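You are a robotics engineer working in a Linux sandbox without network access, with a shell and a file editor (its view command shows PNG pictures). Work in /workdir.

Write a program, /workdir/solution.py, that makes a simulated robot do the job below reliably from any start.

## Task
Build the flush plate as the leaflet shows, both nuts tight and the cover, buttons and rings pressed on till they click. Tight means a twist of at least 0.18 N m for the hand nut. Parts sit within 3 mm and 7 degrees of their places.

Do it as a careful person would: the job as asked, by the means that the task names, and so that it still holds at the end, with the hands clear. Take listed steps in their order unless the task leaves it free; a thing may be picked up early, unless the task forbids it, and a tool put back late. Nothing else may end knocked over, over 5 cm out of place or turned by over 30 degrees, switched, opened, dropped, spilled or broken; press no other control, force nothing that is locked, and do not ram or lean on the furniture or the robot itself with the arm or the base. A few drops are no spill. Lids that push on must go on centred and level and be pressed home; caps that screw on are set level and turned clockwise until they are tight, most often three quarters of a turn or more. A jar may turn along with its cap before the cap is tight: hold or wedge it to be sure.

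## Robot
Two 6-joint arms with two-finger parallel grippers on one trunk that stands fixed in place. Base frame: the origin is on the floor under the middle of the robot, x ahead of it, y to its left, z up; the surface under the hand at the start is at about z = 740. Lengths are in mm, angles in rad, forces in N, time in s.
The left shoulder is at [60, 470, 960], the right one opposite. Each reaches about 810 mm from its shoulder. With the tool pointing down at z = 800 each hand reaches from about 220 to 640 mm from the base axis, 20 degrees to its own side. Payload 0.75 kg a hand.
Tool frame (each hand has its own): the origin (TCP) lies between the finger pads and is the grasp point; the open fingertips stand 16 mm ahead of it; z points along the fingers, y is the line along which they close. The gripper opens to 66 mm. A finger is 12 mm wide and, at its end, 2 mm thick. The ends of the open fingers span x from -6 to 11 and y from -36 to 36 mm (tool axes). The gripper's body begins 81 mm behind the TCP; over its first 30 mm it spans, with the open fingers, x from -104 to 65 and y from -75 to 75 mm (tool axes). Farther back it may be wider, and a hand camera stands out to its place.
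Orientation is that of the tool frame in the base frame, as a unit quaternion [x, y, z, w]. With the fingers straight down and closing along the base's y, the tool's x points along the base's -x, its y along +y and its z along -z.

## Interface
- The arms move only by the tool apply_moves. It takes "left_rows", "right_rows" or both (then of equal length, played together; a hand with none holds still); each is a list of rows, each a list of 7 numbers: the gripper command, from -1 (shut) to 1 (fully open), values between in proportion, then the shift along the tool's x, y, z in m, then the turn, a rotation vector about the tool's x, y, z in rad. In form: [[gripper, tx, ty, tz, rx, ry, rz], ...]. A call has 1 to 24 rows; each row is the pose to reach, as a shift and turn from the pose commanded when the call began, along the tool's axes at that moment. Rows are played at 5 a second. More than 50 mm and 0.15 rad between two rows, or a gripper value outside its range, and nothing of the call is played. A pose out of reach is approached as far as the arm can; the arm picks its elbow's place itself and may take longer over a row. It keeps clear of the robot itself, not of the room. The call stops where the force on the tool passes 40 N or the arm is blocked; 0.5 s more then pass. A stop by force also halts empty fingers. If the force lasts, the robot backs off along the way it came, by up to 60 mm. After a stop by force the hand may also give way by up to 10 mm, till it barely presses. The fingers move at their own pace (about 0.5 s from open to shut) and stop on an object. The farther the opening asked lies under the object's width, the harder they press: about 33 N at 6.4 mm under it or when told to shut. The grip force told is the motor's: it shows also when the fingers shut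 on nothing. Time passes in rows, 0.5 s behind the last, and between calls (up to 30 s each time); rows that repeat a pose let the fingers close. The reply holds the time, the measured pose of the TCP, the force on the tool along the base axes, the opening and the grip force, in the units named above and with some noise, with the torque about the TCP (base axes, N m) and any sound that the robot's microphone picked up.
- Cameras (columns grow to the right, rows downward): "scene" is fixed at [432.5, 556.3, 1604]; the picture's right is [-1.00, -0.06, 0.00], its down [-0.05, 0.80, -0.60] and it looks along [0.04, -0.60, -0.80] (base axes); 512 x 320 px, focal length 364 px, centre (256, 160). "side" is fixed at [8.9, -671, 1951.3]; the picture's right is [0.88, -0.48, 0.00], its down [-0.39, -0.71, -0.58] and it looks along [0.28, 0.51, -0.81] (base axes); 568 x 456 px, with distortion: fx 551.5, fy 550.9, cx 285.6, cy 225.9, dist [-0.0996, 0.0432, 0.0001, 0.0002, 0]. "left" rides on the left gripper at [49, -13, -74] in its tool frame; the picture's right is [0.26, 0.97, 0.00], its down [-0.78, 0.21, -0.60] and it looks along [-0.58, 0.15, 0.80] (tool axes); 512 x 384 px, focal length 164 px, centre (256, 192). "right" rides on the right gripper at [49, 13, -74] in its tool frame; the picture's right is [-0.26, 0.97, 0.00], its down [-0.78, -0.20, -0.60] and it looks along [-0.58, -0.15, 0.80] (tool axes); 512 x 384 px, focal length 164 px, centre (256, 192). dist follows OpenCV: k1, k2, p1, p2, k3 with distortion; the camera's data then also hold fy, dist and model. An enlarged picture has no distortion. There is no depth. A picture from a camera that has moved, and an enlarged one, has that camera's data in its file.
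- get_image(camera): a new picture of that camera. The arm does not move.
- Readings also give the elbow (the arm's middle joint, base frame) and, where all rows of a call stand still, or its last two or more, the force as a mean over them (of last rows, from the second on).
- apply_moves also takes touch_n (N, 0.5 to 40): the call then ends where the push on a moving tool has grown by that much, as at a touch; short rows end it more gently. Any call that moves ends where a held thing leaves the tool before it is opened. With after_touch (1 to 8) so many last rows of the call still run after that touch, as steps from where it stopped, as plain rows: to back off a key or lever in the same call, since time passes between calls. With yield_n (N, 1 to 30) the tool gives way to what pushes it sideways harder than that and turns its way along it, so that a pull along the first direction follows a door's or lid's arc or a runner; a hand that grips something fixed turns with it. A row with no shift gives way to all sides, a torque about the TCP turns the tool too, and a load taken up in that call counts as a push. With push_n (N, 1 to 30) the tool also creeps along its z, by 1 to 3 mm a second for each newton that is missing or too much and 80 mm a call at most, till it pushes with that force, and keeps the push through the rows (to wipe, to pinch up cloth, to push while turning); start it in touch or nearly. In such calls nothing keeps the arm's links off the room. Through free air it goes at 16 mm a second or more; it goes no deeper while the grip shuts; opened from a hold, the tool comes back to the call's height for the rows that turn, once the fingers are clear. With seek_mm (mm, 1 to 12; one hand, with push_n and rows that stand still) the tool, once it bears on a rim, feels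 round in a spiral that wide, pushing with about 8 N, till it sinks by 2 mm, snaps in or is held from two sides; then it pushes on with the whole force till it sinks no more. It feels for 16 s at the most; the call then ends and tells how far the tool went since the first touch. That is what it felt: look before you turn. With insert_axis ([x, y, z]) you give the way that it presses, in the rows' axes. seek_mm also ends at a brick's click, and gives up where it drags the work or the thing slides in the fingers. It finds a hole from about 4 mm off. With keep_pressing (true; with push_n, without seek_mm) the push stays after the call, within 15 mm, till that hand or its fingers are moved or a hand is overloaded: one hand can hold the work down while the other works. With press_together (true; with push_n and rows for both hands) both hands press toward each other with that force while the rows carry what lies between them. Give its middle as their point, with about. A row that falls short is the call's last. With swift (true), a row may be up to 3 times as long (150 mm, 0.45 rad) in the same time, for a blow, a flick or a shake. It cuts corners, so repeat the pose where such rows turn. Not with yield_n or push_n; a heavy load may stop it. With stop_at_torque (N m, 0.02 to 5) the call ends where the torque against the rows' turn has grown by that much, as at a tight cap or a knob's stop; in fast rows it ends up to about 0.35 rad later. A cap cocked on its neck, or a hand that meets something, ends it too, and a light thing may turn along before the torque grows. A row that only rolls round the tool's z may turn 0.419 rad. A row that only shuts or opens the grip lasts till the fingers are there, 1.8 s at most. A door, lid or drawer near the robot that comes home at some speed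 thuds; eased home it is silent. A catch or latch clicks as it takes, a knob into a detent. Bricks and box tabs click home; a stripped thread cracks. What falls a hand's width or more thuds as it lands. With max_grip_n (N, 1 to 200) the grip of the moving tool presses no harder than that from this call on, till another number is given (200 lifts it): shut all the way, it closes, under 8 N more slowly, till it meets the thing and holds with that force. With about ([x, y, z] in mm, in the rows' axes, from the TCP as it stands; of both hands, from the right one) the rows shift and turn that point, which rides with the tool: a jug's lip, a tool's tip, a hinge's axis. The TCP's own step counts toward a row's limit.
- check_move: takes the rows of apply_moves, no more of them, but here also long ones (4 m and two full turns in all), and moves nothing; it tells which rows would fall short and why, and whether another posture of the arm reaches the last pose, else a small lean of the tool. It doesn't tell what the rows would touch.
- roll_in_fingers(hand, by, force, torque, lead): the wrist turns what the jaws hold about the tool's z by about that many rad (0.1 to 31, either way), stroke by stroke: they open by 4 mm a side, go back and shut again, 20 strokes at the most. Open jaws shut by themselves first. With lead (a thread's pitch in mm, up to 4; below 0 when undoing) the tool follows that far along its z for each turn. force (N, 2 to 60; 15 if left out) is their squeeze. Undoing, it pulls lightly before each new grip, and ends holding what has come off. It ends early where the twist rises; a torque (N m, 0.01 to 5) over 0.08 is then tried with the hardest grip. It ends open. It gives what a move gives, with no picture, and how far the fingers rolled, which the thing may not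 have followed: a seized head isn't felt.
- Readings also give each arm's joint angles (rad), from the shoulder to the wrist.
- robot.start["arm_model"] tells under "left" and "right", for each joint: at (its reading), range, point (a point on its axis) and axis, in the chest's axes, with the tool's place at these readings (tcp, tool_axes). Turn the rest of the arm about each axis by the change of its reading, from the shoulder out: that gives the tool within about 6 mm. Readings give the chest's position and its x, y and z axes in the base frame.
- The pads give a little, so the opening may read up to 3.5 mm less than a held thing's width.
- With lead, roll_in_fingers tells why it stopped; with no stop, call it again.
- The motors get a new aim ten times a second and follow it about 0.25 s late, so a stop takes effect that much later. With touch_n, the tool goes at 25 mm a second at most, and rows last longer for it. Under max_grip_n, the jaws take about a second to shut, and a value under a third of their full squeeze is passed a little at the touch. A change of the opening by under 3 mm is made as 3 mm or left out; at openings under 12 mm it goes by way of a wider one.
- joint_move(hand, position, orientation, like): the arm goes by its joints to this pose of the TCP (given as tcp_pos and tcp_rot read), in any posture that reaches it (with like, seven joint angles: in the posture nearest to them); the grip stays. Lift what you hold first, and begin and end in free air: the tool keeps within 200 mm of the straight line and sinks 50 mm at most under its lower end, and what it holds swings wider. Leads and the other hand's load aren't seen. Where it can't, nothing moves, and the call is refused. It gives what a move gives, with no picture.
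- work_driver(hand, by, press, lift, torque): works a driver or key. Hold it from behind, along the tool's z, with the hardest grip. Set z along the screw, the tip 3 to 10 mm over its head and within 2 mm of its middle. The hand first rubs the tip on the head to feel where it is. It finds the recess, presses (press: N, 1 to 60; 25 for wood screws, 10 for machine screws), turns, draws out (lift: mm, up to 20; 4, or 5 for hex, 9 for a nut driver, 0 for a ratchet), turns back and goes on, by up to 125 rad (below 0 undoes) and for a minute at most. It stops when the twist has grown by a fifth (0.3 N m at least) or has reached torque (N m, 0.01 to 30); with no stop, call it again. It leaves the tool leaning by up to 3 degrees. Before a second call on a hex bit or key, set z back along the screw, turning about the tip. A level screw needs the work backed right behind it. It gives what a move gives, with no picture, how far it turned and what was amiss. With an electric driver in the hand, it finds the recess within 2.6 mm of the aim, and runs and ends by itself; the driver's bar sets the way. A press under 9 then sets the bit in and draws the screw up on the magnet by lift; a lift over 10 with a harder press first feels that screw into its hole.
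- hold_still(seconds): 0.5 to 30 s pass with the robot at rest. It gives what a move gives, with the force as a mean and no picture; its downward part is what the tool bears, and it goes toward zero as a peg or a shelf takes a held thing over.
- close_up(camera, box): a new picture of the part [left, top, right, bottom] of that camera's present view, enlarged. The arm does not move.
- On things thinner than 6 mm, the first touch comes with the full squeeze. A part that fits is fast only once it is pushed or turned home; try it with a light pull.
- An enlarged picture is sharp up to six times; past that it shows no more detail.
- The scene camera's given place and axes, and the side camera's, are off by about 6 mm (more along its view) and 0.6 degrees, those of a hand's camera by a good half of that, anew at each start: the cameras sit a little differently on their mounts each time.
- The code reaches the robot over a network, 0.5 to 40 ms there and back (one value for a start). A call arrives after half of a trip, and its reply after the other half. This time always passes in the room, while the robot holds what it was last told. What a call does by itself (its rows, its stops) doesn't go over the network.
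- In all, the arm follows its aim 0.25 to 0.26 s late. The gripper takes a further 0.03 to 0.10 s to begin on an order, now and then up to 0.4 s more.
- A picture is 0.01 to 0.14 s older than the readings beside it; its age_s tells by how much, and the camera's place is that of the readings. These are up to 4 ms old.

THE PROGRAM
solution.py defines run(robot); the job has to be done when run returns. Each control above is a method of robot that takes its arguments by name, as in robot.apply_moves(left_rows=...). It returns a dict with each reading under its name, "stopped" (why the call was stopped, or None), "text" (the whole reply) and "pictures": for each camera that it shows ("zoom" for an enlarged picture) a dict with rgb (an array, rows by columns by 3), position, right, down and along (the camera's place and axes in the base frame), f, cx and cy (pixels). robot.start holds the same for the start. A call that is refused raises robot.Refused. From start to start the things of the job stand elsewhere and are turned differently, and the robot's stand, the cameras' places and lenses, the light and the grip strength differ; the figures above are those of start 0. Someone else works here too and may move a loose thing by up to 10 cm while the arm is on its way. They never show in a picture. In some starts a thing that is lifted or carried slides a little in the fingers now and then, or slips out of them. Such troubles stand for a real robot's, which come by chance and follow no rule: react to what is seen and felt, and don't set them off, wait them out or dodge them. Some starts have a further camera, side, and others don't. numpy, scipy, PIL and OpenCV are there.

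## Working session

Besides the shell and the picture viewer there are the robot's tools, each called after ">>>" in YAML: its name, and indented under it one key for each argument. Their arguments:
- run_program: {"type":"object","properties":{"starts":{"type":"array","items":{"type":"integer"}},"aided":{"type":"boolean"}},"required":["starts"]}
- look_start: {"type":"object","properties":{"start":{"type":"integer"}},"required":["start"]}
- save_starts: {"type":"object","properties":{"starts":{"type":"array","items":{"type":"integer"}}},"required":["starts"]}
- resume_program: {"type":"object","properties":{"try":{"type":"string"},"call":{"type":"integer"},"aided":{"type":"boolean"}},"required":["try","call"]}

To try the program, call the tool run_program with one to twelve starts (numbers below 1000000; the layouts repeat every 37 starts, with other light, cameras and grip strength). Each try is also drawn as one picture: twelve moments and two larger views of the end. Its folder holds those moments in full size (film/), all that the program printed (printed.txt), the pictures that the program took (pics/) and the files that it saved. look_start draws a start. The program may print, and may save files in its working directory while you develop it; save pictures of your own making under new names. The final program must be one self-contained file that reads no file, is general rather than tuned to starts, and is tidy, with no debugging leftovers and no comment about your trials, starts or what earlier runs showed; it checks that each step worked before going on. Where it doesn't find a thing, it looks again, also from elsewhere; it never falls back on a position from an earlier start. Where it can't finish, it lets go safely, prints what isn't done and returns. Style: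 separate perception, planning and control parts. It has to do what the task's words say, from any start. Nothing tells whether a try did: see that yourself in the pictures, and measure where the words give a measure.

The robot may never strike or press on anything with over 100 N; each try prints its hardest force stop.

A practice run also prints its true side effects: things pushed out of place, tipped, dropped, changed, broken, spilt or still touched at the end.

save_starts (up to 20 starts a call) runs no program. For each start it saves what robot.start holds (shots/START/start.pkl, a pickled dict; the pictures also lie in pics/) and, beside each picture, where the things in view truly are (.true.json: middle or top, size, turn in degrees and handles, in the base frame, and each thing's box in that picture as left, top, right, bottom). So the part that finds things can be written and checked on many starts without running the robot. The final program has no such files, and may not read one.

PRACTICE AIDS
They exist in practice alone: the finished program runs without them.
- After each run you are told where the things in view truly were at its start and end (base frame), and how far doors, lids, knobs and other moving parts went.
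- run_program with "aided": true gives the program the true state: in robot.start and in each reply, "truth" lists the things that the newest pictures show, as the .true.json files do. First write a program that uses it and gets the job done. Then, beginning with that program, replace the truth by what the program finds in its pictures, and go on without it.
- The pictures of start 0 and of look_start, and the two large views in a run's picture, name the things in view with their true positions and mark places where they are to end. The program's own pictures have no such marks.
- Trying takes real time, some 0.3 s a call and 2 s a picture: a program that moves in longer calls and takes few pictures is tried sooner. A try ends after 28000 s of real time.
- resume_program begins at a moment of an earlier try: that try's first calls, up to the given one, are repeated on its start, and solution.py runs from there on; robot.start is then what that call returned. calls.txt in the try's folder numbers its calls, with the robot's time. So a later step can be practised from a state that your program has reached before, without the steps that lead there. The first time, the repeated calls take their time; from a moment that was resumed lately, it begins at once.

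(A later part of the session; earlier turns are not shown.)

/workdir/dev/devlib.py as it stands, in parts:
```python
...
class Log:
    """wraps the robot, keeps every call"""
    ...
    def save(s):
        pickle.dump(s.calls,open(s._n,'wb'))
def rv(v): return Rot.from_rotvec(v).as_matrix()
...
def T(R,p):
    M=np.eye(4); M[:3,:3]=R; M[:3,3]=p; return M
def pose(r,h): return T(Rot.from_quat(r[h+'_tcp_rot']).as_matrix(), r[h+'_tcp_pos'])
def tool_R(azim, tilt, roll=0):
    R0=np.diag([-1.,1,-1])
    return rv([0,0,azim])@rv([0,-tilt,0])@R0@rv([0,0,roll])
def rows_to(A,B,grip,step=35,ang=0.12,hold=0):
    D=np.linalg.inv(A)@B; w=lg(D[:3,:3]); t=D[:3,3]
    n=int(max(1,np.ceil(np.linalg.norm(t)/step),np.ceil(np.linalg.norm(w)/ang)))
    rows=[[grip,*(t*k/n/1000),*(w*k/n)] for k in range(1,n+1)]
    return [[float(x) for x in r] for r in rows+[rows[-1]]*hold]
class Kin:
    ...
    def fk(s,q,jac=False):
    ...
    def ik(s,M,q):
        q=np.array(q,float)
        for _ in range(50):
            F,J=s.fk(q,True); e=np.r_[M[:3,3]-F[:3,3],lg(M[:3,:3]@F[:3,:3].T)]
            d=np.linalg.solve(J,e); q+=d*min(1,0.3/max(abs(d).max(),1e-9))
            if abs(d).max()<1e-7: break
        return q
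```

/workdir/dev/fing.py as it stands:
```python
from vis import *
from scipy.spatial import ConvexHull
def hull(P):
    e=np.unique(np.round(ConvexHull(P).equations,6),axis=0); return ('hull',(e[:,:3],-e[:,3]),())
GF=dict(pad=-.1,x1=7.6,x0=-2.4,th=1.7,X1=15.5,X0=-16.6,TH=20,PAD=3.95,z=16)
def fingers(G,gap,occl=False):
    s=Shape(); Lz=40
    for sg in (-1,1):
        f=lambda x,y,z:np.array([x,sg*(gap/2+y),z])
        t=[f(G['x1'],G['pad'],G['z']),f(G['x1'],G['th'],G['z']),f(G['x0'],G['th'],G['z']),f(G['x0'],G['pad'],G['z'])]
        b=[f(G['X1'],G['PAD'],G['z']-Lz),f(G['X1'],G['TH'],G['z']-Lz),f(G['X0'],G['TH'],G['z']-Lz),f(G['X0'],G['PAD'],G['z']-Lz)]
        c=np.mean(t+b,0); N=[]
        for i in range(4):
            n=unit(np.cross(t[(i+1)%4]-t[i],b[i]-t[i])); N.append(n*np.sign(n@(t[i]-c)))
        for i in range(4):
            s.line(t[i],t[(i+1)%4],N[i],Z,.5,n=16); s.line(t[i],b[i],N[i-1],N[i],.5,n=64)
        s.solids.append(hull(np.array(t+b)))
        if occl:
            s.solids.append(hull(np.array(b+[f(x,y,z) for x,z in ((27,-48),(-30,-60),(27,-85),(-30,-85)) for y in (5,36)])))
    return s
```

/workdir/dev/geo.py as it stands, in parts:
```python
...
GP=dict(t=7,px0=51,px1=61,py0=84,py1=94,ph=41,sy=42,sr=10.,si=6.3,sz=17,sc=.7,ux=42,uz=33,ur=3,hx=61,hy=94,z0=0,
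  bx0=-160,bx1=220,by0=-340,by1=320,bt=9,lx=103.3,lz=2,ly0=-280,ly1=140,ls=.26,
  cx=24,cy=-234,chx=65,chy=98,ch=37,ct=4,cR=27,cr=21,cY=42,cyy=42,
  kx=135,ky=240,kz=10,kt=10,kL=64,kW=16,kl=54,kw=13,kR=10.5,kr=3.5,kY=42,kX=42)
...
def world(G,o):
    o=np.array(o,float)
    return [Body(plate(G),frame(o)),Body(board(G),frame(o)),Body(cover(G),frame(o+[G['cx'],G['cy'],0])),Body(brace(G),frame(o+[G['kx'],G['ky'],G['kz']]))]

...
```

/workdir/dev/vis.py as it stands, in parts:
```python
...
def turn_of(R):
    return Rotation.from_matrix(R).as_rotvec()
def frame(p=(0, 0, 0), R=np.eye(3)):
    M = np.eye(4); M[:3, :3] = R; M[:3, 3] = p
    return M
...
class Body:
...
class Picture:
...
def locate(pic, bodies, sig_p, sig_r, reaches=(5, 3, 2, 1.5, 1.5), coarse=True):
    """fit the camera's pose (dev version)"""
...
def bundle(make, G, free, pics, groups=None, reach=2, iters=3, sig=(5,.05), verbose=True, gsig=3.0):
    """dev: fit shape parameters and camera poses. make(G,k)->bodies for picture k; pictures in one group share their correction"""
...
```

View /tmp/a.png

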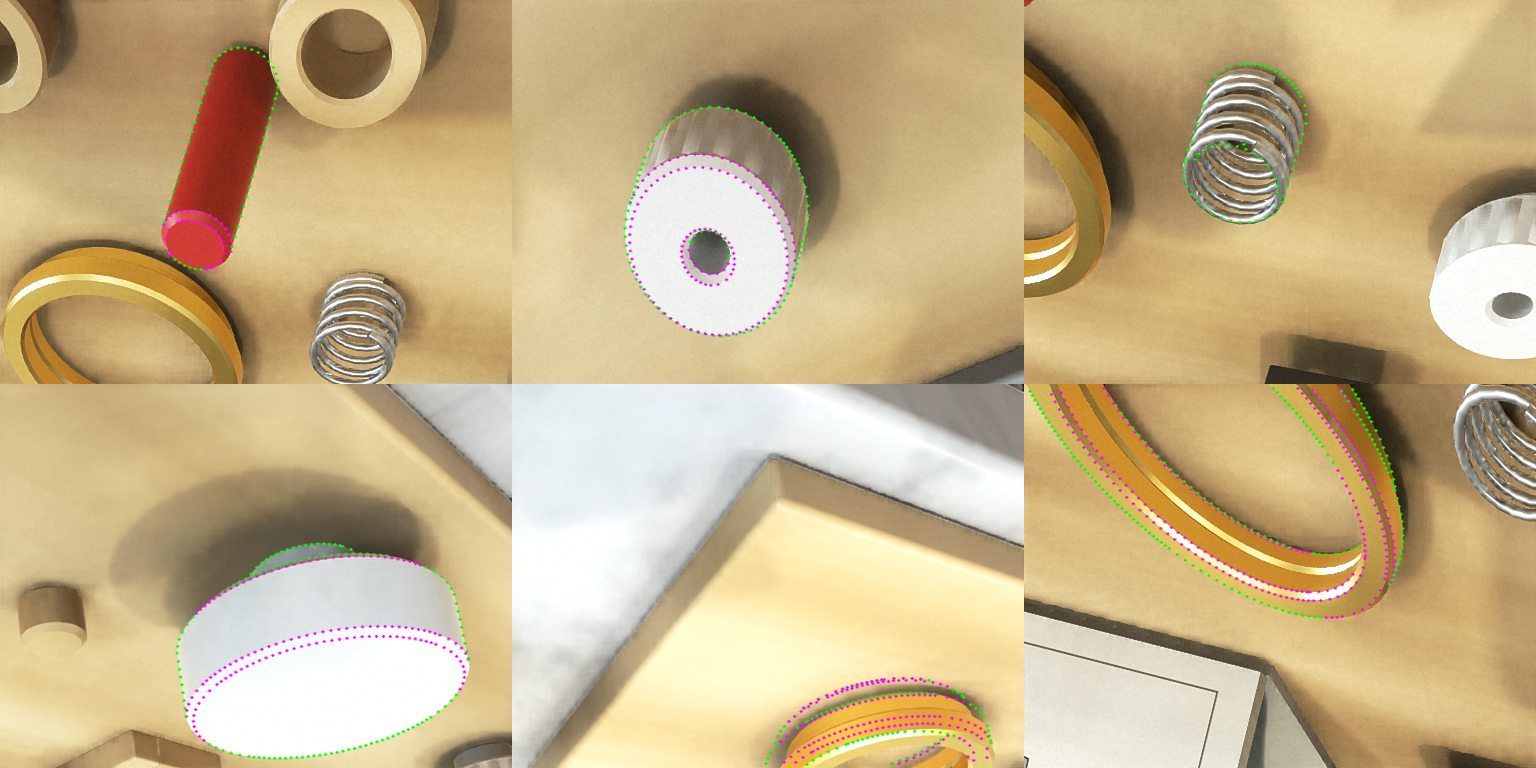

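```bash
cd /workdir
cat > /tmp/t8.py <<'EOF'
import sys,pickle,time; sys.path.insert(0,'/workdir/dev')
from geo import *; from devlib import pose,Kin
from scipy.optimize import least_squares
np.set_printoptions(precision=2,suppress=True,linewidth=200)
V=pickle.load(open('/tmp/views.pkl','rb')); G=GP; F=fingers(GF,66,True)
if 'p2' not in V[0]:
  for v in V:
    P=[Picture(d) for d in v['pics']]
    for p in P: p.pose=frame(-np.array(v['o']))@v['pose']; p.key=0
    W=world(G,(0,0,0))
    bundle(lambda G,k:W,dict(G),[],P,[0,0,0],reach=2.5,iters=3,verbose=False)
    v['p2']=frame(v['o'])@P[0].pose; v['told']=P[0].told
  pickle.dump(V,open('/tmp/views.pkl','wb'))
for run in ('005_start0','005_start6'):
  for h in ('left','right'):
    vs=[v for v in V if v['run']==run and v['h']==h]; K=Kin({'arm_model':vs[0]['model']},h)
    mt=[inv(pose(v['last'],h))@v['told'] for v in vs]; mt=frame(np.mean([m[:3,3] for m in mt],0),Rotation.from_matrix([m[:3,:3] for m in mt]).mean().as_matrix())
    D=[];Q=[]
    for v in vs:
        Tr=v['told']@inv(mt); q=K.ik(Tr,np.array(v['last'][h+'_joint angles'])[K.k]); Tt=v['p2']@inv(v['mount']); M,J=K.fk(q,True)
        e=np.r_[Tt[:3,3]-Tr[:3,3],turn_of(Tt[:3,:3]@Tr[:3,:3].T)]; dq=np.linalg.solve(J,e); qc=K.ik(v['cmd'],q)
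        D.append((J,e,q,Tr,qc-q))
        if run=='005_start0' and h=='left' or run=='005_start6' and h=='right': print(q,'e',e[:3],np.degrees(e[3:]),'dq',(dq*1000).round(0),'lag',((qc-q)*1000).round(0))
    w=np.array([1,1,1,200,200,200])
    def fit(cols,name):
        A=np.vstack([cols(*d)*w[:,None] for d in D]); b=np.concatenate([d[1]*w for d in D]); x=np.linalg.lstsq(A,b,rcond=None)[0]; r=(b-A@x).reshape(-1,6)/w
        print(run,h,name,'res',r[:,:3].std(0),np.degrees(r[:,3:]).std(0),'x',x*1000)
    fit(lambda J,e,q,T,l:J,'off')
    fit(lambda J,e,q,T,l:np.c_[J,J*q],'off+gain')
    fit(lambda J,e,q,T,l:np.c_[J,J[:,1:5]*J[2,1:5]/500],'off+grav')
    fit(lambda J,e,q,T,l:np.c_[J,J[:,1:5]*J[2,1:5]/500,np.vstack([T[:3,:3],np.zeros((3,3))])*1000,np.vstack([np.zeros((3,3)),T[:3,:3]])[:,:2]],'off+grav+tool')
EOF
python3 /tmp/t8.py
```

```text
[ 0.89  0.8   1.05 -0.1   1.1   0.58] e [ 2.98  7.59 -1.39] [1.25 2.03 0.33] dq [-18.  15. -30.  20.  52. -23.] lag [-1.  7. -9. -8. -5.  0.]
[ 0.83  0.93  0.8   0.31  0.98 -0.69] e [ 3.43  7.18 -3.29] [ 0.16  2.   -0.49] dq [-21.  13. -17.  34.  39. -27.] lag [ -3.  -7.  17.   2. -16.  -7.]
[0.9  0.93 0.74 0.01 1.37 0.07] e [ 1.69  7.92 -0.95] [ 0.97  1.66 -0.2 ] dq [-15.   7. -13.  14.  37. -20.] lag [  3.  -3.  11.  -7. -11.   7.]
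[ 0.91  0.76  1.16  0.23  0.85 -0.95] e [ 4.02  7.57 -2.58] [ 0.45  2.3  -0.23] dq [-24.  10. -14.  39.  43. -36.] lag [ -3. -29.  14.   2.  -8.  -7.]
[ 0.93  0.81  0.91 -0.04  1.3  -0.03] e [ 1.91  7.62 -1.48] [ 1.07  1.56 -0.04] dq [-15.   6. -10.  14.  34. -19.] lag [-1.  2. -1. -1. -2.  3.]
[ 1.1   0.9   0.83 -0.4   0.93  0.76] e [ 6.26  9.34 -4.96] [1.62 1.12 0.84] dq [-16.   6.  -8.  16.  32. -20.] lag [-2. -0.  3. -6. -2.  6.]
[ 1.07  0.96  0.74 -0.28  0.92  0.77] e [ 5.43  8.76 -4.74] [1.58 1.24 0.65] dq [-15.   8. -12.  17.  36. -19.] lag [-2. -1.  3. -1. -6.  2.]
[ 0.83  0.99  0.65  0.26  1.11 -1.11] e [ 3.55  7.8  -3.36] [ 0.09  2.23 -0.6 ] dq [-23.  17. -25.  38.  43. -28.] lag [ -1. -10.  21.   1. -18.  -8.]
[ 0.78  0.69  1.27  0.29  0.72 -0.19] e [ 2.74  6.36 -2.37] [ 0.49  1.67 -0.21] dq [-18.   8. -14.  22.  38. -23.] lag [ -3. -25.   6.  -7.  -5.   4.]
[ 1.    0.69  1.28 -0.2   0.76  0.53] e [ 4.9   8.32 -3.66] [1.8  1.47 0.64] dq [-17.  11. -20.  20.  47. -24.] lag [ -4.   4. -15.  -6.   8.   3.]
[0.84 0.86 0.82 0.08 1.08 0.14] e [ 2.54  7.24 -2.17] [ 0.85  1.66 -0.21] dq [-16.  11. -20.  19.  41. -20.] lag [ 2. -3.  6. -0. -6. -3.]
[ 0.85  0.78  1.03  0.07  1.05 -0.03] e [ 2.78  7.14 -1.63] [ 0.92  1.83 -0.1 ] dq [-17.  12. -23.  19.  46. -21.] lag [  3. -33.  19.  -8. -14.  -7.]
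[ 0.87  0.79  0.98 -0.11  0.98 -0.21] e [ 3.54  7.03 -2.54] [1.21 1.91 0.3 ] dq [-16.  17. -34.  22.  53. -23.] lag [ 2.  1.  2. -7. -9. -1.]
[ 0.92  0.78  1.13 -0.13  0.91  0.78] e [ 3.57  8.14 -2.65] [1.33 1.68 0.49] dq [-17.  11. -20.  19.  44. -21.] lag [ -0. -26.   8.  -7.  -6.   8.]
[ 1.01  0.99  0.67 -0.12  1.24 -0.08] e [ 3.19  8.47 -2.48] [1.25 1.51 0.11] dq [-16.   6. -10.  16.  34. -20.] lag [ 0.  0.  3. -5. -5.  1.]
[ 0.87  0.91  0.82  0.06  1.16 -0.76] e [ 3.09  8.43 -2.69] [ 0.51  2.28 -0.11] dq [-22.  12. -18.  31.  40. -27.] lag [ -0. -35.  23.  -1. -11.  -2.]
005_start0 left off res [0.52 0.6  0.58] [0.23 0.33 0.07] x [-17.66  10.07 -16.84  21.31  39.58 -22.02]
005_start0 left off+gain res [0.45 0.7  0.54] [0.19 0.25 0.07] x [-27.47   0.25 -27.56  21.53  43.32 -22.27  10.68  13.16   8.59  10.65  -1.43  -2.25]
005_start0 left off+grav res [0.68 0.68 0.54] [0.21 0.28 0.05] x [-17.65   3.16 -18.52  21.31  39.93 -21.99  -5.27  -3.68  28.32   9.82]
005_start0 left off+grav+tool res [0.4  0.66 0.54] [0.15 0.24 0.06] x [-17.46  16.44 -12.68  21.05  41.43 -21.68  -6.37  24.4   47.47   2.92   0.3    0.09  -4.55   0.18  -2.96]
005_start0 right off res [1.18 0.84 1.84] [0.33 0.73 0.29] x [  3.02  11.4  -23.   -19.71  36.47 -13.69]
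005_start0 right off+gain res [1.12 0.84 1.78] [0.29 0.71 0.31] x [  0.73  15.65 -28.18 -19.09  39.97 -15.15   2.68  -5.5    2.37 -16.94  -1.91  -5.88]
005_start0 right off+grav res [1.18 0.78 1.78] [0.3  0.72 0.33] x [  2.97  30.51 -35.52 -19.14  37.72 -13.71  16.57 -17.27 -50.54   3.79]
005_start0 right off+grav+tool res [1.1  0.53 1.73] [0.42 0.68 0.21] x [  2.95  28.79 -29.07 -22.88  28.15 -11.88  14.68  -9.62  32.39  -1.3    1.01   0.76  -0.56  -5.76   8.79]
005_start6 left off res [0.69 0.97 0.95] [0.2  0.38 0.18] x [-12.15  -5.71   6.12  36.51  -0.31 -27.24]
005_start6 left off+gain res [0.7  0.81 0.9 ] [0.2  0.35 0.2 ] x [-20.26 -10.57   3.83  36.64  -1.07 -27.45   9.2    7.31   1.05   2.12   2.19  -0.87]
005_start6 left off+grav res [0.72 0.94 0.9 ] [0.18 0.38 0.18] x [-12.14 -18.38  10.53  36.45   1.21 -27.18 -10.6    5.93   0.01  15.27]
005_start6 left off+grav+tool res [0.5  0.21 0.62] [0.18 0.19 0.09] x [-10.69   0.69  10.34  27.39   6.46 -20.79  -7.24  30.17  10.28   3.28   1.08  -0.59  -3.96  10.13  -6.37]
[ 0.84  0.63  1.37 -0.03  0.68  0.02] e [ 0.84 -0.08 -2.44] [-2.37  0.02  2.95] dq [ -1.  18. -34.  -0.  46. -60.] lag [-2.  7. -7. -0. -6. -6.]
[ 0.92  0.7   1.2  -0.06  1.03  0.35] e [-0.06 -1.2  -1.42] [-1.77 -0.45  3.01] dq [  4.  10. -15. -16.  22. -46.] lag [ 1.  5. -3.  1. -2.  3.]
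[ 0.92  0.98  0.7   0.08  1.11 -0.66] e [ 1.14 -2.76 -3.93] [-1.56 -0.47  2.88] dq [ -3.  17. -26.  -4.  29. -54.] lag [ -4.  -5.  16.   4. -13.  -2.]
[0.89 0.8  1.08 0.1  1.03 0.21] e [-0.3  -1.95 -2.41] [-1.4  -0.58  3.12] dq [  2.   9. -11. -13.  20. -48.] lag [ -1. -32.  17.  -1. -11.   2.]
[ 1.04  0.94  0.71 -0.15  1.08  0.21] e [-0.22 -1.88 -3.04] [-2.02 -1.11  2.52] dq [  3.   7.  -5. -16.  13. -46.] lag [  0.   2.   7.  -3. -15.   2.]
[ 0.93  0.7   1.46 -0.15  0.34 -0.07] e [-0.67 -0.28 -5.54] [-2.59 -2.15  2.5 ] dq [  8.  12.  -5. -70.   8.   3.] lag [  0. -25.   9.   7. -11.  -7.]
[ 0.79  0.68  1.26  0.16  0.67 -0.13] e [-0.18 -0.59 -3.93] [-1.93 -0.44  2.87] dq [ -1.  15. -22.  -5.  31. -51.] lag [  1. -22.  -4.  -4.   2.  10.]
[ 0.93  0.55  1.55 -0.19  0.53  0.44] e [ 0.09 -0.97 -2.56] [-2.17 -1.06  2.92] dq [  1.   7.  -7. -10.  15. -55.] lag [  2. -22.   4.  -4.  -0.   6.]
[ 0.94  0.85  0.93 -0.2   0.83  0.08] e [ 2.08 -3.01 -2.94] [-1.77  0.05  2.98] dq [-10.   9. -14.  25.  19. -83.] lag [  7.  13. -20.  -5.   9.   7.]
[ 0.99  0.96  0.69  0.06  1.13 -0.03] e [ 1.15 -2.23 -3.36] [-1.58 -0.44  2.73] dq [ -3.  20. -33.  -4.  34. -52.] lag [ 4.  5. -4.  4. -4.  0.]
[0.91 0.76 1.05 0.   1.25 0.51] e [ 0.67 -0.55 -0.66] [-1.26 -0.13  3.03] dq [  2.  14. -24. -11.  26. -48.] lag [ -0. -24.   7.   3.  -5.   1.]
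[ 0.93  0.88  0.88  0.03  1.19 -0.6 ] e [ 1.62 -3.2  -2.89] [-1.33 -0.12  2.99] dq [ -4.  13. -17.  -6.  23. -55.] lag [ -0.   1.   3.   4. -10.  -5.]
[ 0.91  0.65  1.37 -0.    0.83  0.55] e [ 0.25 -1.1  -1.84] [-1.65  0.06  3.12] dq [ -1.  13. -22.  -0.  32. -58.] lag [ -2. -23.   9.   0. -10.  -0.]
[ 0.83  0.86  0.95  0.34  0.75 -1.14] e [ 0.6  -1.93 -5.34] [-1.29 -1.02  2.65] dq [ -4.  12. -12.   2.  18. -57.] lag [ -0.   2.   5.  -2. -11.  -1.]
[ 0.92  0.84  1.02  0.01  1.11 -0.34] e [ 0.32 -2.92 -1.88] [-1.5  -0.45  3.17] dq [  1.   6.  -8. -14.  18. -51.] lag [  2. -26.  14.  -1.   3.   4.]
[ 0.84  0.57  1.42  0.1   0.76 -0.8 ] e [ 1.22 -2.09 -3.44] [-1.63 -0.31  3.17] dq [ -5.  13. -17.   0.  26. -63.] lag [ -3. -25.  10.   2.  -8.  -3.]
005_start6 right off res [0.93 0.77 0.78] [0.21 0.44 0.18] x [ -0.33  11.16 -14.86  -8.22  21.97 -52.48]
005_start6 right off+gain res [0.83 0.84 0.69] [0.2  0.44 0.18] x [ -4.98   6.03 -22.49  -8.4   24.49 -52.62   5.17   7.64   5.3   -0.57  -1.13  -3.41]
005_start6 right off+grav res [0.97 0.74 0.66] [0.23 0.43 0.18] x [ -0.35  11.93 -29.21  -8.16  23.13 -52.55   0.84 -20.8   -0.07  10.94]
005_start6 right off+grav+tool res [0.77 0.63 0.6 ] [0.23 0.44 0.15] x [  0.16  20.66 -21.74 -11.37  20.45 -50.22  -0.16   4.81  45.96  -0.26   1.34   0.3   -2.83  -2.92   2.04]
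```

```bash
cd /workdir
cat > solution.py <<'EOF'
import sys; sys.path.insert(0,'/workdir/dev')
from devlib import *
np.set_printoptions(precision=2,suppress=True,linewidth=200)
def run(robot):
    R=Log(robot)
    bp=[t for t in robot.start['truth'] if t['name']=='back plate'][0]['centre']
    for h,sy in (('left',470),) if bp[1]>0 else (('right',-470),):
        K=Kin(robot.start,h)
        C=pose(robot.start,h); home=C.copy(); qh=K.q0.copy()
        def go(B,tag='',grip=1,hold=0,**kw):
            nonlocal C
            R.tag=(tag,h,B.copy())
            r=R.apply_moves(**{h+'_rows':rows_to(C,B,grip,hold=hold,**kw)}); C=B
            if r['stopped']: print(tag,r['stopped'])
            return r
        az=np.arctan2(bp[1]-sy,bp[0]-60)
        B=T(tool_R(az,0.45),[bp[0],bp[1],850])
        go(B,'mid',hold=2)
        q=K.ik(B,K.q0)
        for j,st in enumerate([.003,.010,.006,.008,.008,.008]):
            for s in [1]*6+[-1]*12+[1]*10+[-1]*4:
                q[j]+=s*st; go(K.fk(q),'tri%d'%j,hold=1); R.close_up(camera=h,box=[96,0,416,240])
    R.save()
EOF
cat > /tmp/t9.py <<'EOF'
import sys,pickle,time; sys.path.insert(0,'/workdir/dev')
from geo import *; from devlib import pose,Kin
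np.set_printoptions(precision=2,suppress=True,linewidth=220)
for run in sys.argv[1:]:
    L=pickle.load(open(f'/workdir/runs/{run}/log.pkl','rb')); d=L[0][2]; o=[t for t in d['truth'] if t['name']=='back plate'][0]['centre'][:2]+[749]
    W=world(GP,o); F=fingers(GF,66,True); h=L[1][3][1]; K=Kin(d,h)
    p=Picture(d['pictures'][h]); p.pose=inv(pose(d,h))@p.told; locate(p,[Body(fingers(GF,66),np.eye(4))],3,.005,reaches=(3,2,1.5,1,1)); mount=p.pose
    class FB:
        shape=F; use=False
        def __init__(s,p,m): s.p=p; s.m=m
        pose=property(lambda s:s.p.pose@inv(s.m))
    S=[]; corr=None
    for k,kw,r,t in L[1:]:
        if k=='apply_moves': last=r
        if k=='close_up':
            p=Picture(r['pictures']['zoom'])
            if corr is None: locate(p,W+[FB(p,mount)],6,.04)
            else: p.pose=p.told@corr; locate(p,W+[FB(p,mount)],3,.02,reaches=(6,4,3,2,2,2),coarse=False)
            corr=inv(p.told)@p.pose; S.append((int(t[0][3]),t[2],last,p.told,p.pose))
    mt=[inv(pose(s[2],h))@s[3] for s in S]; print('mount told sd',np.std([m[:3,3] for m in mt],0)); mt=frame(np.mean([m[:3,3] for m in mt],0),Rotation.from_matrix([m[:3,:3] for m in mt]).mean().as_matrix())
    out=[]
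    for j,C,last,told,tr in S:
        q0=np.array(last[h+'_joint angles'])[K.k]; qr=K.ik(told@inv(mt),q0); qt=K.ik(tr@inv(mount),q0); qc=K.ik(C,q0); out.append((j,qc,qr,qt,q0))
    pickle.dump(out,open(f'/tmp/{run}.pkl','wb'))
    print(run,'joint reading - ik',np.std([o[4]-o[2] for o in out],0)*1000)
    for j in range(6):
        o=[x for x in out if x[0]==j]
        print(j,'lag ',' '.join('%3d'%round((x[1][j]-x[2][j])*1000) for x in o))
        print(j,'true',' '.join('%3d'%round((x[3][j]-x[2][j]-o[0][3][j]+o[0][2][j])*1000) for x in o))
EOF
```

```text
(no output)
```

>>> run_program:
  starts: [0,5]
  aided: true

```text
start 0: the program ran to its end; ended at 194 s after 385 calls; force stops 0; side effects: none; picture: runs/007_start0/film.png
truly, at the start (base frame, mm): cross brace middle [607.0, 205.0, 764.0], turned -90.0 degrees; red push rod middle [332.0, 282.0, 766.0], turned 106.0 degrees; return spring middle [508.0, 207.0, 756.0], turned 100.0 degrees; blue push rod middle [313.0, 41.0, 766.0], turned 135.0 degrees; return spring middle [397.0, 259.0, 756.0], turned -23.0 degrees; hand nut middle [460.0, 227.0, 757.0], turned 3.0 degrees; large flush button middle [347.0, -109.0, 761.0], turned 161.0 degrees; hand nut middle [335.0, 102.0, 757.0], turned -98.0 degrees; small flush button middle [329.0, -274.0, 761.0], turned 102.0 degrees; cover plate middle [496.0, -269.0, 767.0], turned -90.0 degrees; large trim ring middle [517.0, 130.0, 754.0], turned -90.0 degrees; small trim ring middle [363.0, -188.0, 754.0], turned 165.0 degrees; back plate middle [472.0, -35.0, 769.0], turned -90.0 degrees; flush plate leaflet middle [633.0, -105.0, 897.0], turned -90.0 degrees; flush plate board middle [502.0, -45.0, 749.0], turned -90.0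 degrees; guest soap middle [385.0, -430.0, 751.0], turned -90.0 degrees
truly, at the end (base frame, mm): cross brace middle [607.0, 205.0, 764.0], turned -90.0 degrees; red push rod middle [332.0, 282.0, 766.0], turned 106.0 degrees; return spring middle [508.0, 207.0, 756.0], turned 100.0 degrees; blue push rod middle [313.0, 41.0, 766.0], turned 135.0 degrees; return spring middle [397.0, 259.0, 756.0], turned -23.0 degrees; hand nut middle [460.0, 227.0, 757.0], turned 3.0 degrees; large flush button middle [347.0, -109.0, 761.0], turned 161.0 degrees; hand nut middle [335.0, 102.0, 757.0], turned -98.0 degrees; small flush button middle [329.0, -274.0, 761.0], turned 102.0 degrees; cover plate middle [496.0, -269.0, 767.0], turned -90.0 degrees; large trim ring middle [517.0, 130.0, 754.0], turned -90.0 degrees; small trim ring middle [363.0, -188.0, 754.0], turned 165.0 degrees; back plate middle [472.0, -35.0, 769.0], turned -90.0 degrees; flush plate board middle [502.0, -45.0, 749.0], turned -90.0 degrees; flush plate leaflet middle [633.0, -105.0, 897.0], turned -90.0 degrees; lip balm tin middle [468.0, -430.0, 750.0], turned -90.0 degrees

start 5: the program ran to its end; ended at 189 s after 385 calls; force stops 0; side effects: none; picture: runs/007_start5/film.png
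truly, at the start (base frame, mm): cross brace middle [607.0, 305.0, 764.0], turned -90.0 degrees; red push rod middle [387.0, 266.0, 766.0], turned 129.0 degrees; return spring middle [479.0, 349.0, 756.0], turned -148.0 degrees; blue push rod middle [319.0, 224.0, 766.0], turned 79.0 degrees; return spring middle [370.0, 152.0, 756.0], turned 63.0 degrees; hand nut middle [357.0, 105.0, 757.0], turned -11.0 degrees; large flush button middle [331.0, -25.0, 761.0], turned 92.0 degrees; hand nut middle [483.0, 295.0, 757.0], turned -178.0 degrees; small flush button middle [327.0, -318.0, 752.0], turned -68.0 degrees; cover plate middle [496.0, -169.0, 767.0], turned -90.0 degrees; large trim ring middle [343.0, 372.0, 754.0], turned -59.0 degrees; small trim ring middle [326.0, -217.0, 754.0], turned -103.0 degrees; flush plate leaflet middle [634.0, -5.0, 897.0], turned -90.0 degrees; back plate middle [472.0, 65.0, 769.0], turned -90.0 degrees; guest soap middle [385.0, -330.0, 751.0], turned -90.0 degrees; flush plate board middle [502.0, 55.0, 749.0], turned -90.0 degrees
truly, at the end (base frame, mm): cross brace middle [607.0, 305.0, 764.0], turned -90.0 degrees; red push rod middle [387.0, 266.0, 766.0], turned 129.0 degrees; return spring middle [479.0, 349.0, 756.0], turned -148.0 degrees; blue push rod middle [319.0, 224.0, 766.0], turned 79.0 degrees; return spring middle [370.0, 152.0, 756.0], turned 63.0 degrees; hand nut middle [357.0, 105.0, 757.0], turned -11.0 degrees; large flush button middle [331.0, -25.0, 761.0], turned 92.0 degrees; hand nut middle [483.0, 295.0, 757.0], turned -178.0 degrees; small flush button middle [327.0, -318.0, 752.0], turned -68.0 degrees; cover plate middle [496.0, -169.0, 767.0], turned -90.0 degrees; large trim ring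 middle [343.0, 372.0, 754.0], turned -59.0 degrees; small trim ring middle [326.0, -217.0, 754.0], turned -103.0 degrees; back plate middle [472.0, 65.0, 769.0], turned -90.0 degrees; flush plate board middle [502.0, 55.0, 749.0], turned -90.0 degrees; flush plate leaflet middle [634.0, -5.0, 897.0], turned -90.0 degrees; guest soap middle [385.0, -330.0, 751.0], turned -90.0 degrees
```

```bash
cd /workdir; python3 /tmp/t9.py 007_start0 007_start5
```

```text
mount told sd [0.15 0.16 0.16]
007_start0 joint reading - ik [0.43 0.65 0.86 0.73 0.73 0.76]
0 lag   -1   2   2   3   2   0  -3  -3  -2  -4  -2  -2  -1  -3  -4  -3  -3  -2   1   2   3   1   2   2   0  -1   2   3   0  -2  -1  -2
0 true   0   0   0   0   0  -1  -1  -1   0   0   0   0   1   0   0   0   1   1   1   0   0   0   1   1   0   0   0   0   0   0   0   0
1 lag    1   4   5   5   5   6  -3 -13 -23 -29 -26 -31 -31 -29 -29 -32 -32 -32 -21 -11  -2   2   2  -2   1   1  -1   1 -10 -20 -30 -36
1 true   0   0   0   1   0   0   0   1   1   1   0   0   0   0   0   1   1   1   3   2   2   1   0   0   0   0   0   0   0   0   0   0
2 lag   17  17   8  14  12  12   6   7  12  10   9   8   9   9   7  10  10   8  14  14  20  10  13  19  15  18  14  15   8  11   9  13
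2 true   0   0  -2  -2   0   1   2   2  -1  -1   0   0   1   1   1   3   2   0   1   1   3   1   2   2  -1  -1   0   0  -1   0   0  -1
3 lag    2  -1   7   5   4   5  -3  -8  -7  -7  -4  -3  -3  -1  -5  -5  -5  -3   6   1   0   6   1   7   1   1  -1   6  -2   1  -6  -8
3 true   0   0   0   1   1   1   1   1   1   0   1   1   0   2   2   2   1   2   1   1   1   1   1   0   0   0   0   1   1  -1   1   0
4 lag   -6  -7  -7  -5 -12  -3 -12 -19 -17 -12 -18 -14  -8 -11 -13 -16 -20 -15  -7 -12  -4 -11  -3  -7   0 -10  -6   0 -11 -17  -4 -11
4 true   0   0   0   0   0   0   0   0  -1   0  -1  -3  -3  -2  -2  -2  -1  -4  -4  -3  -2  -2  -2  -2  -2   1  -1   0   0   0   0   0
5 lag    7  12   2   5  13   4   4  -2  -6  -8 -12   0  -4  -6  -3  -5  -3  -6   2   6  10  10  15   1   5   2   0   5  -3  -4  -1  -3
5 true   0  -1   0  -1   0   0  -2   0  -2  -1  -1   0  -1  -2   0   0  -1  -1  -1  -1  -1  -1  -2  -1  -1  -1  -1   0   0  -1   0  -2
mount told sd [0.16 0.16 0.16]
007_start5 joint reading - ik [0.44 0.69 0.82 0.62 0.69 0.67]
0 lag    2   1   4   0   2   3  -1  -2  -1  -2  -3  -4  -2  -2  -4  -1   0  -1   2   4   1  -1   2   3   2   3   4   3   0   1  -2  -4
0 true   0  -8  -8  -9  -8  -8  -9  -8  -8  -9  -9  -8  -8  -8  -8  -8  -8  -8  -8  -8  -8  -8  -8  -8  -8  -8  -9  -9  -9  -9  -8  -8
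1 lag    7   2   3   2   1   4  -6 -16 -26 -32 -31 -28 -31 -28 -28 -28 -28 -29 -19  -9   1   1   0   2  -2   0   0   3  -7 -17 -26 -32
1 true   0  -1   0   0  -1   0   0   0   0   0   1   1   2   1   0   0   1   1   1   1   1   1   0   0   1  -1   1   0   0   0   0   1
2 lag   16  13  14  18  12  11   4   1   5   5   8   9   8   5   6   5   3   6  11  14  16  14  15  13  18  13  18  17  11   7   2   6
2 true   0   0   0  -2  -2   3   2  -1  -1  -1  -2   0   1   0   2   7   0   2   3   8   7  10   1   2   2   0   1   0   0   1  -1   0
3 lag   10   5  -2   6   8   2  -6   7  -2  11   1   4  -1   0   0  -6   1   2   4   8   9   8   6  10  15  -1   7   9   0   2  -4   3
3 true   0  -1   0  -1  -1   0   0   2   1  -1  -1   0   0  -1  -1   0   0   0   0  -1   0  -2  -2  -2  -1  -1   0  -1   0  -1   0   1
4 lag    0  -7  -7   1  -3 -12 -16 -12 -15 -14 -18 -18 -13 -12 -14 -17 -12 -14  -6 -11  -2 -10  -4  -2  -7   1  -5  -3 -11 -14 -11 -13
4 true   0   3   4   4   5   6   5   5   3   2   3   3   2   4   2   2  -7 -12  -9  -9  -9  -4  -6   3   3   3   4   4   4   2   3   3
5 lag    2   3   1   2   3   2  -6  -3 -11  -9  -7  -5  -4  -4   1   9   2  -7  -5   1   9   4  -6   3   3   4  -2   6  -2  -7 -12  -6
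5 true   0  -2  -1  -1   0  -2  -3  -2  -2  -1   0  -1  -1  -1   0  -1  -1  -2  -5  -1  -1  -1  -2  -1  -1  -3  -2   0   0  -2   0  -4
```

```bash
cd /workdir
cat > solution.py <<'EOF'
import sys; sys.path.insert(0,'/workdir/dev')
from devlib import *
np.set_printoptions(precision=1,suppress=True,linewidth=200)
def run(robot):
    R=Log(robot); bp=(472,65); h='left'; sy=470
    K=Kin(robot.start,h); C=pose(robot.start,h)
    def go(B,tag='',grip=1,hold=0,**kw):
        nonlocal C
        R.tag=(tag,h,B.copy())
        r=R.apply_moves(**{h+'_rows':rows_to(C,B,grip,hold=hold,**kw)}); C=B
        return r
    az=np.arctan2(bp[1]-sy,bp[0]-60); A=rv([0,0,az])
    B=T(tool_R(az,0.45),[bp[0],bp[1],880]); go(B,'mid',hold=2); p0=B[:3,3].copy()
    for name,d,n in (('lat',[0,.25,0],36),('down',[0,0,-.7],45),('rad',[.25,0,0],36),('down',[0,0,-.7],20)):
        P=[];Q=[]
        for k in range(n):
            B=C.copy(); B[:3,3]+=A@d; r=go(B,name); P.append(A.T@(np.array(r[h+'_tcp_pos'])-p0)); Q.append(r[h+'_joint angles'])
        P=np.array(P); Q=(np.array(Q)-Q[0])[:,K.k]*1000
        print(name)
        for i in range(3): print('  ','rlz'[i],' '.join('%5.1f'%x for x in P[:,i]))
        for i in range(6): print('  ',i,' '.join('%5d'%round(x) for x in Q[:,i]))
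    R.save()
EOF
```

```text
(no output)
```

>>> run_program:
  starts: [5]
  aided: true

```text
start 5: the program ran to its end; ended at 103 s after 138 calls; force stops 0; side effects: none; picture: runs/008_start5/film.png
truly, at the start (base frame, mm): cross brace middle [607.0, 305.0, 764.0], turned -90.0 degrees; red push rod middle [387.0, 266.0, 766.0], turned 129.0 degrees; return spring middle [479.0, 349.0, 756.0], turned -148.0 degrees; blue push rod middle [319.0, 224.0, 766.0], turned 79.0 degrees; return spring middle [370.0, 152.0, 756.0], turned 63.0 degrees; hand nut middle [357.0, 105.0, 757.0], turned -11.0 degrees; large flush button middle [331.0, -25.0, 761.0], turned 92.0 degrees; hand nut middle [483.0, 295.0, 757.0], turned -178.0 degrees; small flush button middle [327.0, -318.0, 752.0], turned -68.0 degrees; cover plate middle [496.0, -169.0, 767.0], turned -90.0 degrees; large trim ring middle [343.0, 372.0, 754.0], turned -59.0 degrees; small trim ring middle [326.0, -217.0, 754.0], turned -103.0 degrees; flush plate leaflet middle [634.0, -5.0, 897.0], turned -90.0 degrees; back plate middle [472.0, 65.0, 769.0], turned -90.0 degrees; guest soap middle [385.0, -330.0, 751.0], turned -90.0 degrees; flush plate board middle [502.0, 55.0, 749.0], turned -90.0 degrees
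truly, at the end (base frame, mm): cross brace middle [607.0, 305.0, 764.0], turned -90.0 degrees; red push rod middle [387.0, 266.0, 766.0], turned 129.0 degrees; return spring middle [479.0, 349.0, 756.0], turned -148.0 degrees; blue push rod middle [319.0, 224.0, 766.0], turned 79.0 degrees; return spring middle [370.0, 152.0, 756.0], turned 63.0 degrees; hand nut middle [357.0, 105.0, 757.0], turned -11.0 degrees; large flush button middle [331.0, -25.0, 761.0], turned 92.0 degrees; hand nut middle [483.0, 295.0, 757.0], turned -178.0 degrees; small flush button middle [327.0, -318.0, 752.0], turned -68.0 degrees; cover plate middle [496.0, -169.0, 767.0], turned -90.0 degrees; large trim ring middle [343.0, 372.0, 754.0], turned -59.0 degrees; small trim ring middle [326.0, -217.0, 754.0], turned -103.0 degrees; back plate middle [472.0, 65.0, 769.0], turned -90.0 degrees; flush plate board middle [502.0, 55.0, 749.0], turned -90.0 degrees; flush plate leaflet middle [634.0, -5.0, 897.0], turned -90.0 degrees; guest soap middle [385.0, -330.0, 751.0], turned -90.0 degrees
7 -29.9 -29.8 -30.0 -30.2 -30.3 -30.2 -30.2
   0     0     0     0     0     0     0     0     0     0     0     0     0     0     0     0     0     0     0     0     0     0     0     0     0     0     0     0     0     0     0     0     0     0     0     0     0
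   1     0     0     0     0     1     1     1     1     1     3     3     3     7     7     7     8     8     8     8    10    10    10    10    12    14    14    15    17    17    19    19    19    21    24    24    24
   2     0     0     0     0     0     0     0     0     0     0     0     0    -3    -3    -3    -7    -7    -7    -9   -10   -10   -12   -14   -14   -15   -17   -19   -21   -21   -22   -24   -26   -28   -33   -33   -33
   3     0     0     0     0     0     0     0     0     0     0     0     0     0     0     0     0     0     0     0     0     0     0     0     0     0     0     0     0     0     0     0     0     0     0     0     0
   4     0     0     0     0     0     0     0     0     0     0     0     0     0     0     0     4     4     4     4     6     6     6     7     7     7     9     9     9     9    11    11    11    11    14    14    14
   5     0     0     0     0     0     0     0     0     0     0     0     0     0     0     0     0     0     0     0     0     0     0     0     0     0     0     0     0     0     0     0     0     0     0     0     0
down
   r   6.8   6.8   7.0   7.0   7.0   7.4   7.3   7.3   7.7   7.7   7.9   7.9   7.9   8.3   8.1   8.4   8.8   8.7   8.8   8.8
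   l   7.4   7.4   7.4   7.4   7.4   7.4   7.4   7.4   7.6   7.6   7.5   7.6   7.6   7.7   7.4   7.4   7.5   7.7   7.6   7.6
   z -30.2 -30.4 -30.4 -30.5 -30.6 -31.5 -32.5 -32.6 -33.1 -33.2 -34.5 -35.5 -35.7 -36.1 -36.9 -37.4 -37.3 -38.3 -39.3 -39.5
   0     0     0     0     0     0     0     0     0     0     0     0     0     0     0     0     0     0     0     0     0
   1     0     0     0     0     0     1     3     3     5     5     8    10    10    10    12    14    14    15    17    17
   2     0     0     0     0     0     0     0     0     0     0     0     0     0     0     0     0     0     0     0     0
   3     0     0     0     0     0     0     0     0     0     0     0     0     0     0     2     2     2     2     2     2
   4     0     0    -1    -1    -1    -3    -5    -5    -7    -7   -10   -10   -12   -14   -14   -15   -19   -20   -22   -22
   5     0     0     0     0     0     0     0     0     0     0     0     0     0     0     0     0     0     0     0     0
```

```bash
cd /workdir; head -20 runs/008_start5/printed.txt
```

```text
lat
   r  -2.3  -2.2  -2.1  -2.0  -1.9  -1.8  -1.8  -1.5  -1.5  -1.3  -1.3  -1.2  -1.2  -1.1  -1.0  -1.0  -1.0  -0.8  -0.8  -0.8  -0.8  -0.8  -0.8  -0.5  -0.5  -0.8  -0.8  -0.7  -0.7  -0.7  -0.7  -0.7  -0.7  -0.6  -0.4  -0.3
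   l   1.0   0.9   0.9   0.9   0.9   0.9   0.9   0.7   0.8   0.8   1.5   1.5   1.5   1.6   1.6   2.6   2.6   2.6   2.6   2.6   2.6   2.6   2.8   3.7   3.7   4.5   4.5   4.6   4.6   4.6   4.7   4.7   4.7   4.7   5.6   5.6
   z  -0.3  -0.3  -0.3  -0.2  -0.2  -0.2  -0.1   0.0   0.1   0.1   0.0   0.1   0.1   0.1   0.1   0.1   0.1   0.1   0.0   0.0   0.0  -0.1  -0.1  -0.1  -0.1  -0.1  -0.1  -0.1  -0.1  -0.2  -0.2  -0.2  -0.2  -0.2  -0.4  -0.3
   0     0     0     0     0     0     0     0     0     0    -2    -2    -4    -4    -4    -4    -6    -6    -6    -6    -6    -6    -6    -6    -7    -7    -9    -9    -9    -9    -9    -9    -9    -9    -9   -11   -11
   1     0     0     0     0     0     0     0     0     0     2     2     2     2     2     2     2     2     2     2     2     2     4     4     4     4     4     4     4     4     4     4     4     4     4     4     4
   2     0     0     0     0     0     0    -2    -2    -2    -2    -4    -4    -4    -4    -4    -4    -4    -5    -5    -5    -5    -5    -5    -5    -5    -5    -5    -5    -5    -7    -7    -7    -7    -7    -7    -7
   3     0     0     2     2     2     2     3     3     3     3     3     3     3     3     3     5     5     5     5     5     5     5     5     7     7     8     8     8     8     8     8     8     8     8    10    10
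   4     0     0     0    -2    -2    -2    -2    -2    -2    -2    -2    -2    -2    -2    -2    -2    -2    -2    -2    -2    -2    -2    -2    -2    -2    -2    -2    -2    -2    -2    -2    -2    -2    -2     0     0
   5     0     0    -1    -1    -1    -1    -5    -5    -5    -5    -8    -8    -8    -8    -8   -10   -10   -10   -10   -10   -10   -10   -10   -13   -13   -15   -17   -17   -17   -17   -17   -17   -17   -17   -19   -20
down
   r  -0.3  -0.3   0.1   0.4   0.4   1.0   1.2   1.2   1.5   1.6   1.8   1.3   1.0   0.9   1.2   0.9   0.8   0.8   0.8   1.2   1.0   1.2   1.2   1.5   1.6   1.5   1.2   1.5   0.9   1.2   1.8   1.7   1.8   0.9   0.7   0.7   0.3   0.3   0.5   0.6   0.6   0.8   0.8   1.0   1.0
   l   5.6   5.7   5.7   5.9   5.9   5.9   6.2   6.1   6.1   6.1   6.3   6.1   6.3   6.2   6.2   6.4   6.4   6.3   6.3   6.5   6.3   6.4   6.4   6.4   6.4   6.4   6.6   6.6   6.6   6.6   6.5   6.6   6.8   6.8   6.7   6.7   6.8   6.8   6.8   6.9   6.9   7.0   7.1   7.0   7.1
   z  -0.4  -0.4  -0.4  -0.1  -0.2   0.0  -0.5  -1.2  -1.6  -1.7  -2.4  -3.5  -4.1  -4.7  -5.2  -6.0  -6.4  -7.5  -7.7  -8.7 -11.3 -11.3 -11.5 -11.3 -12.0 -12.2 -14.2 -14.3 -16.3 -16.3 -16.2 -16.4 -17.0 -18.5 -19.1 -20.0 -21.4 -21.5 -22.6 -23.5 -23.6 -24.5 -24.7 -25.8 -26.6
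   0     0     0     0    -2    -2    -2    -2    -2    -2    -2    -2    -2    -2    -2    -2    -2    -2    -2    -2    -2    -2    -2    -2    -2    -2    -2    -2    -2    -2    -2    -2    -2    -2    -2    -2    -2    -2    -2    -3    -3    -3    -3    -3    -3    -3
   1     0     0     0     0     0     0     2     2     4     4     4     6     6     7     7     9     9    11    11    13    16    18    18    18    18    18    21    21    25    25    25    25    27    27    27    28    30    30    32    35    35    37    37    39    41
   2     0     0     0     0     0     0     0     0     0     0     2     5     5     5     5     7     9     9     9     9    10    10    10    10    12    14    14    14    14    14    14    15    17    21    22    22    22    22    22    24    24    24    24    24    24
   3     0     0     0     0     0     0     0     0     0     0     0     0     0     0     0     0     0     0     0     0     0     0     2     2     2     2     2     2     2     2     2     2     2     2     2     2     2     2     2     2     2     2     2     2     2
   4     0     0    -2    -4    -4    -9   -11   -11   -12   -14   -18   -19   -19   -21   -23   -25   -26   -28   -28   -32   -32   -33   -33   -39   -42   -42   -44   -46   -46   -47   -51   -51   -54   -56   -60   -60   -60   -60   -63   -65   -65   -68   -68   -70   -72
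   5     0     0     0     0     0     0     0     0     0     0     0     0     0     0    -2    -2    -2    -2    -2    -2    -2    -2    -2    -2    -2    -2    -2    -2    -2    -2    -2    -2    -2    -2    -2    -4    -4    -4    -4    -4    -4    -4    -4    -4    -4
```

>>> save_starts:
  starts: [12,13,14,15,16,17,18,19,20,21,22,23]

```text
shots/12: start.pkl, pics/000_scene.true.json, pics/000_right.true.json, pics/000_left.true.json, pics/000_side.true.json
shots/13: start.pkl, pics/000_scene.true.json, pics/000_right.true.json, pics/000_left.true.json, pics/000_side.true.json
shots/14: start.pkl, pics/000_scene.true.json, pics/000_right.true.json, pics/000_left.true.json, pics/000_side.true.json
shots/15: start.pkl, pics/000_scene.true.json, pics/000_right.true.json, pics/000_left.true.json, pics/000_side.true.json
shots/16: start.pkl, pics/000_scene.true.json, pics/000_right.true.json, pics/000_left.true.json, pics/000_side.true.json
shots/17: start.pkl, pics/000_scene.true.json, pics/000_right.true.json, pics/000_left.true.json, pics/000_side.true.json
shots/18: start.pkl, pics/000_scene.true.json, pics/000_right.true.json, pics/000_left.true.json, pics/000_side.true.json
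shots/19: start.pkl, pics/000_scene.true.json, pics/000_right.true.json, pics/000_left.true.json, pics/000_side.true.json
shots/20: start.pkl, pics/000_scene.true.json, pics/000_right.true.json, pics/000_left.true.json, pics/000_side.true.json
shots/21: start.pkl, pics/000_scene.true.json, pics/000_right.true.json, pics/000_left.true.json, pics/000_side.true.json
shots/22: start.pkl, pics/000_scene.true.json, pics/000_right.true.json, pics/000_left.true.json, pics/000_side.true.json
shots/23: start.pkl, pics/000_scene.true.json, pics/000_right.true.json, pics/000_left.true.json, pics/000_side.true.json
```

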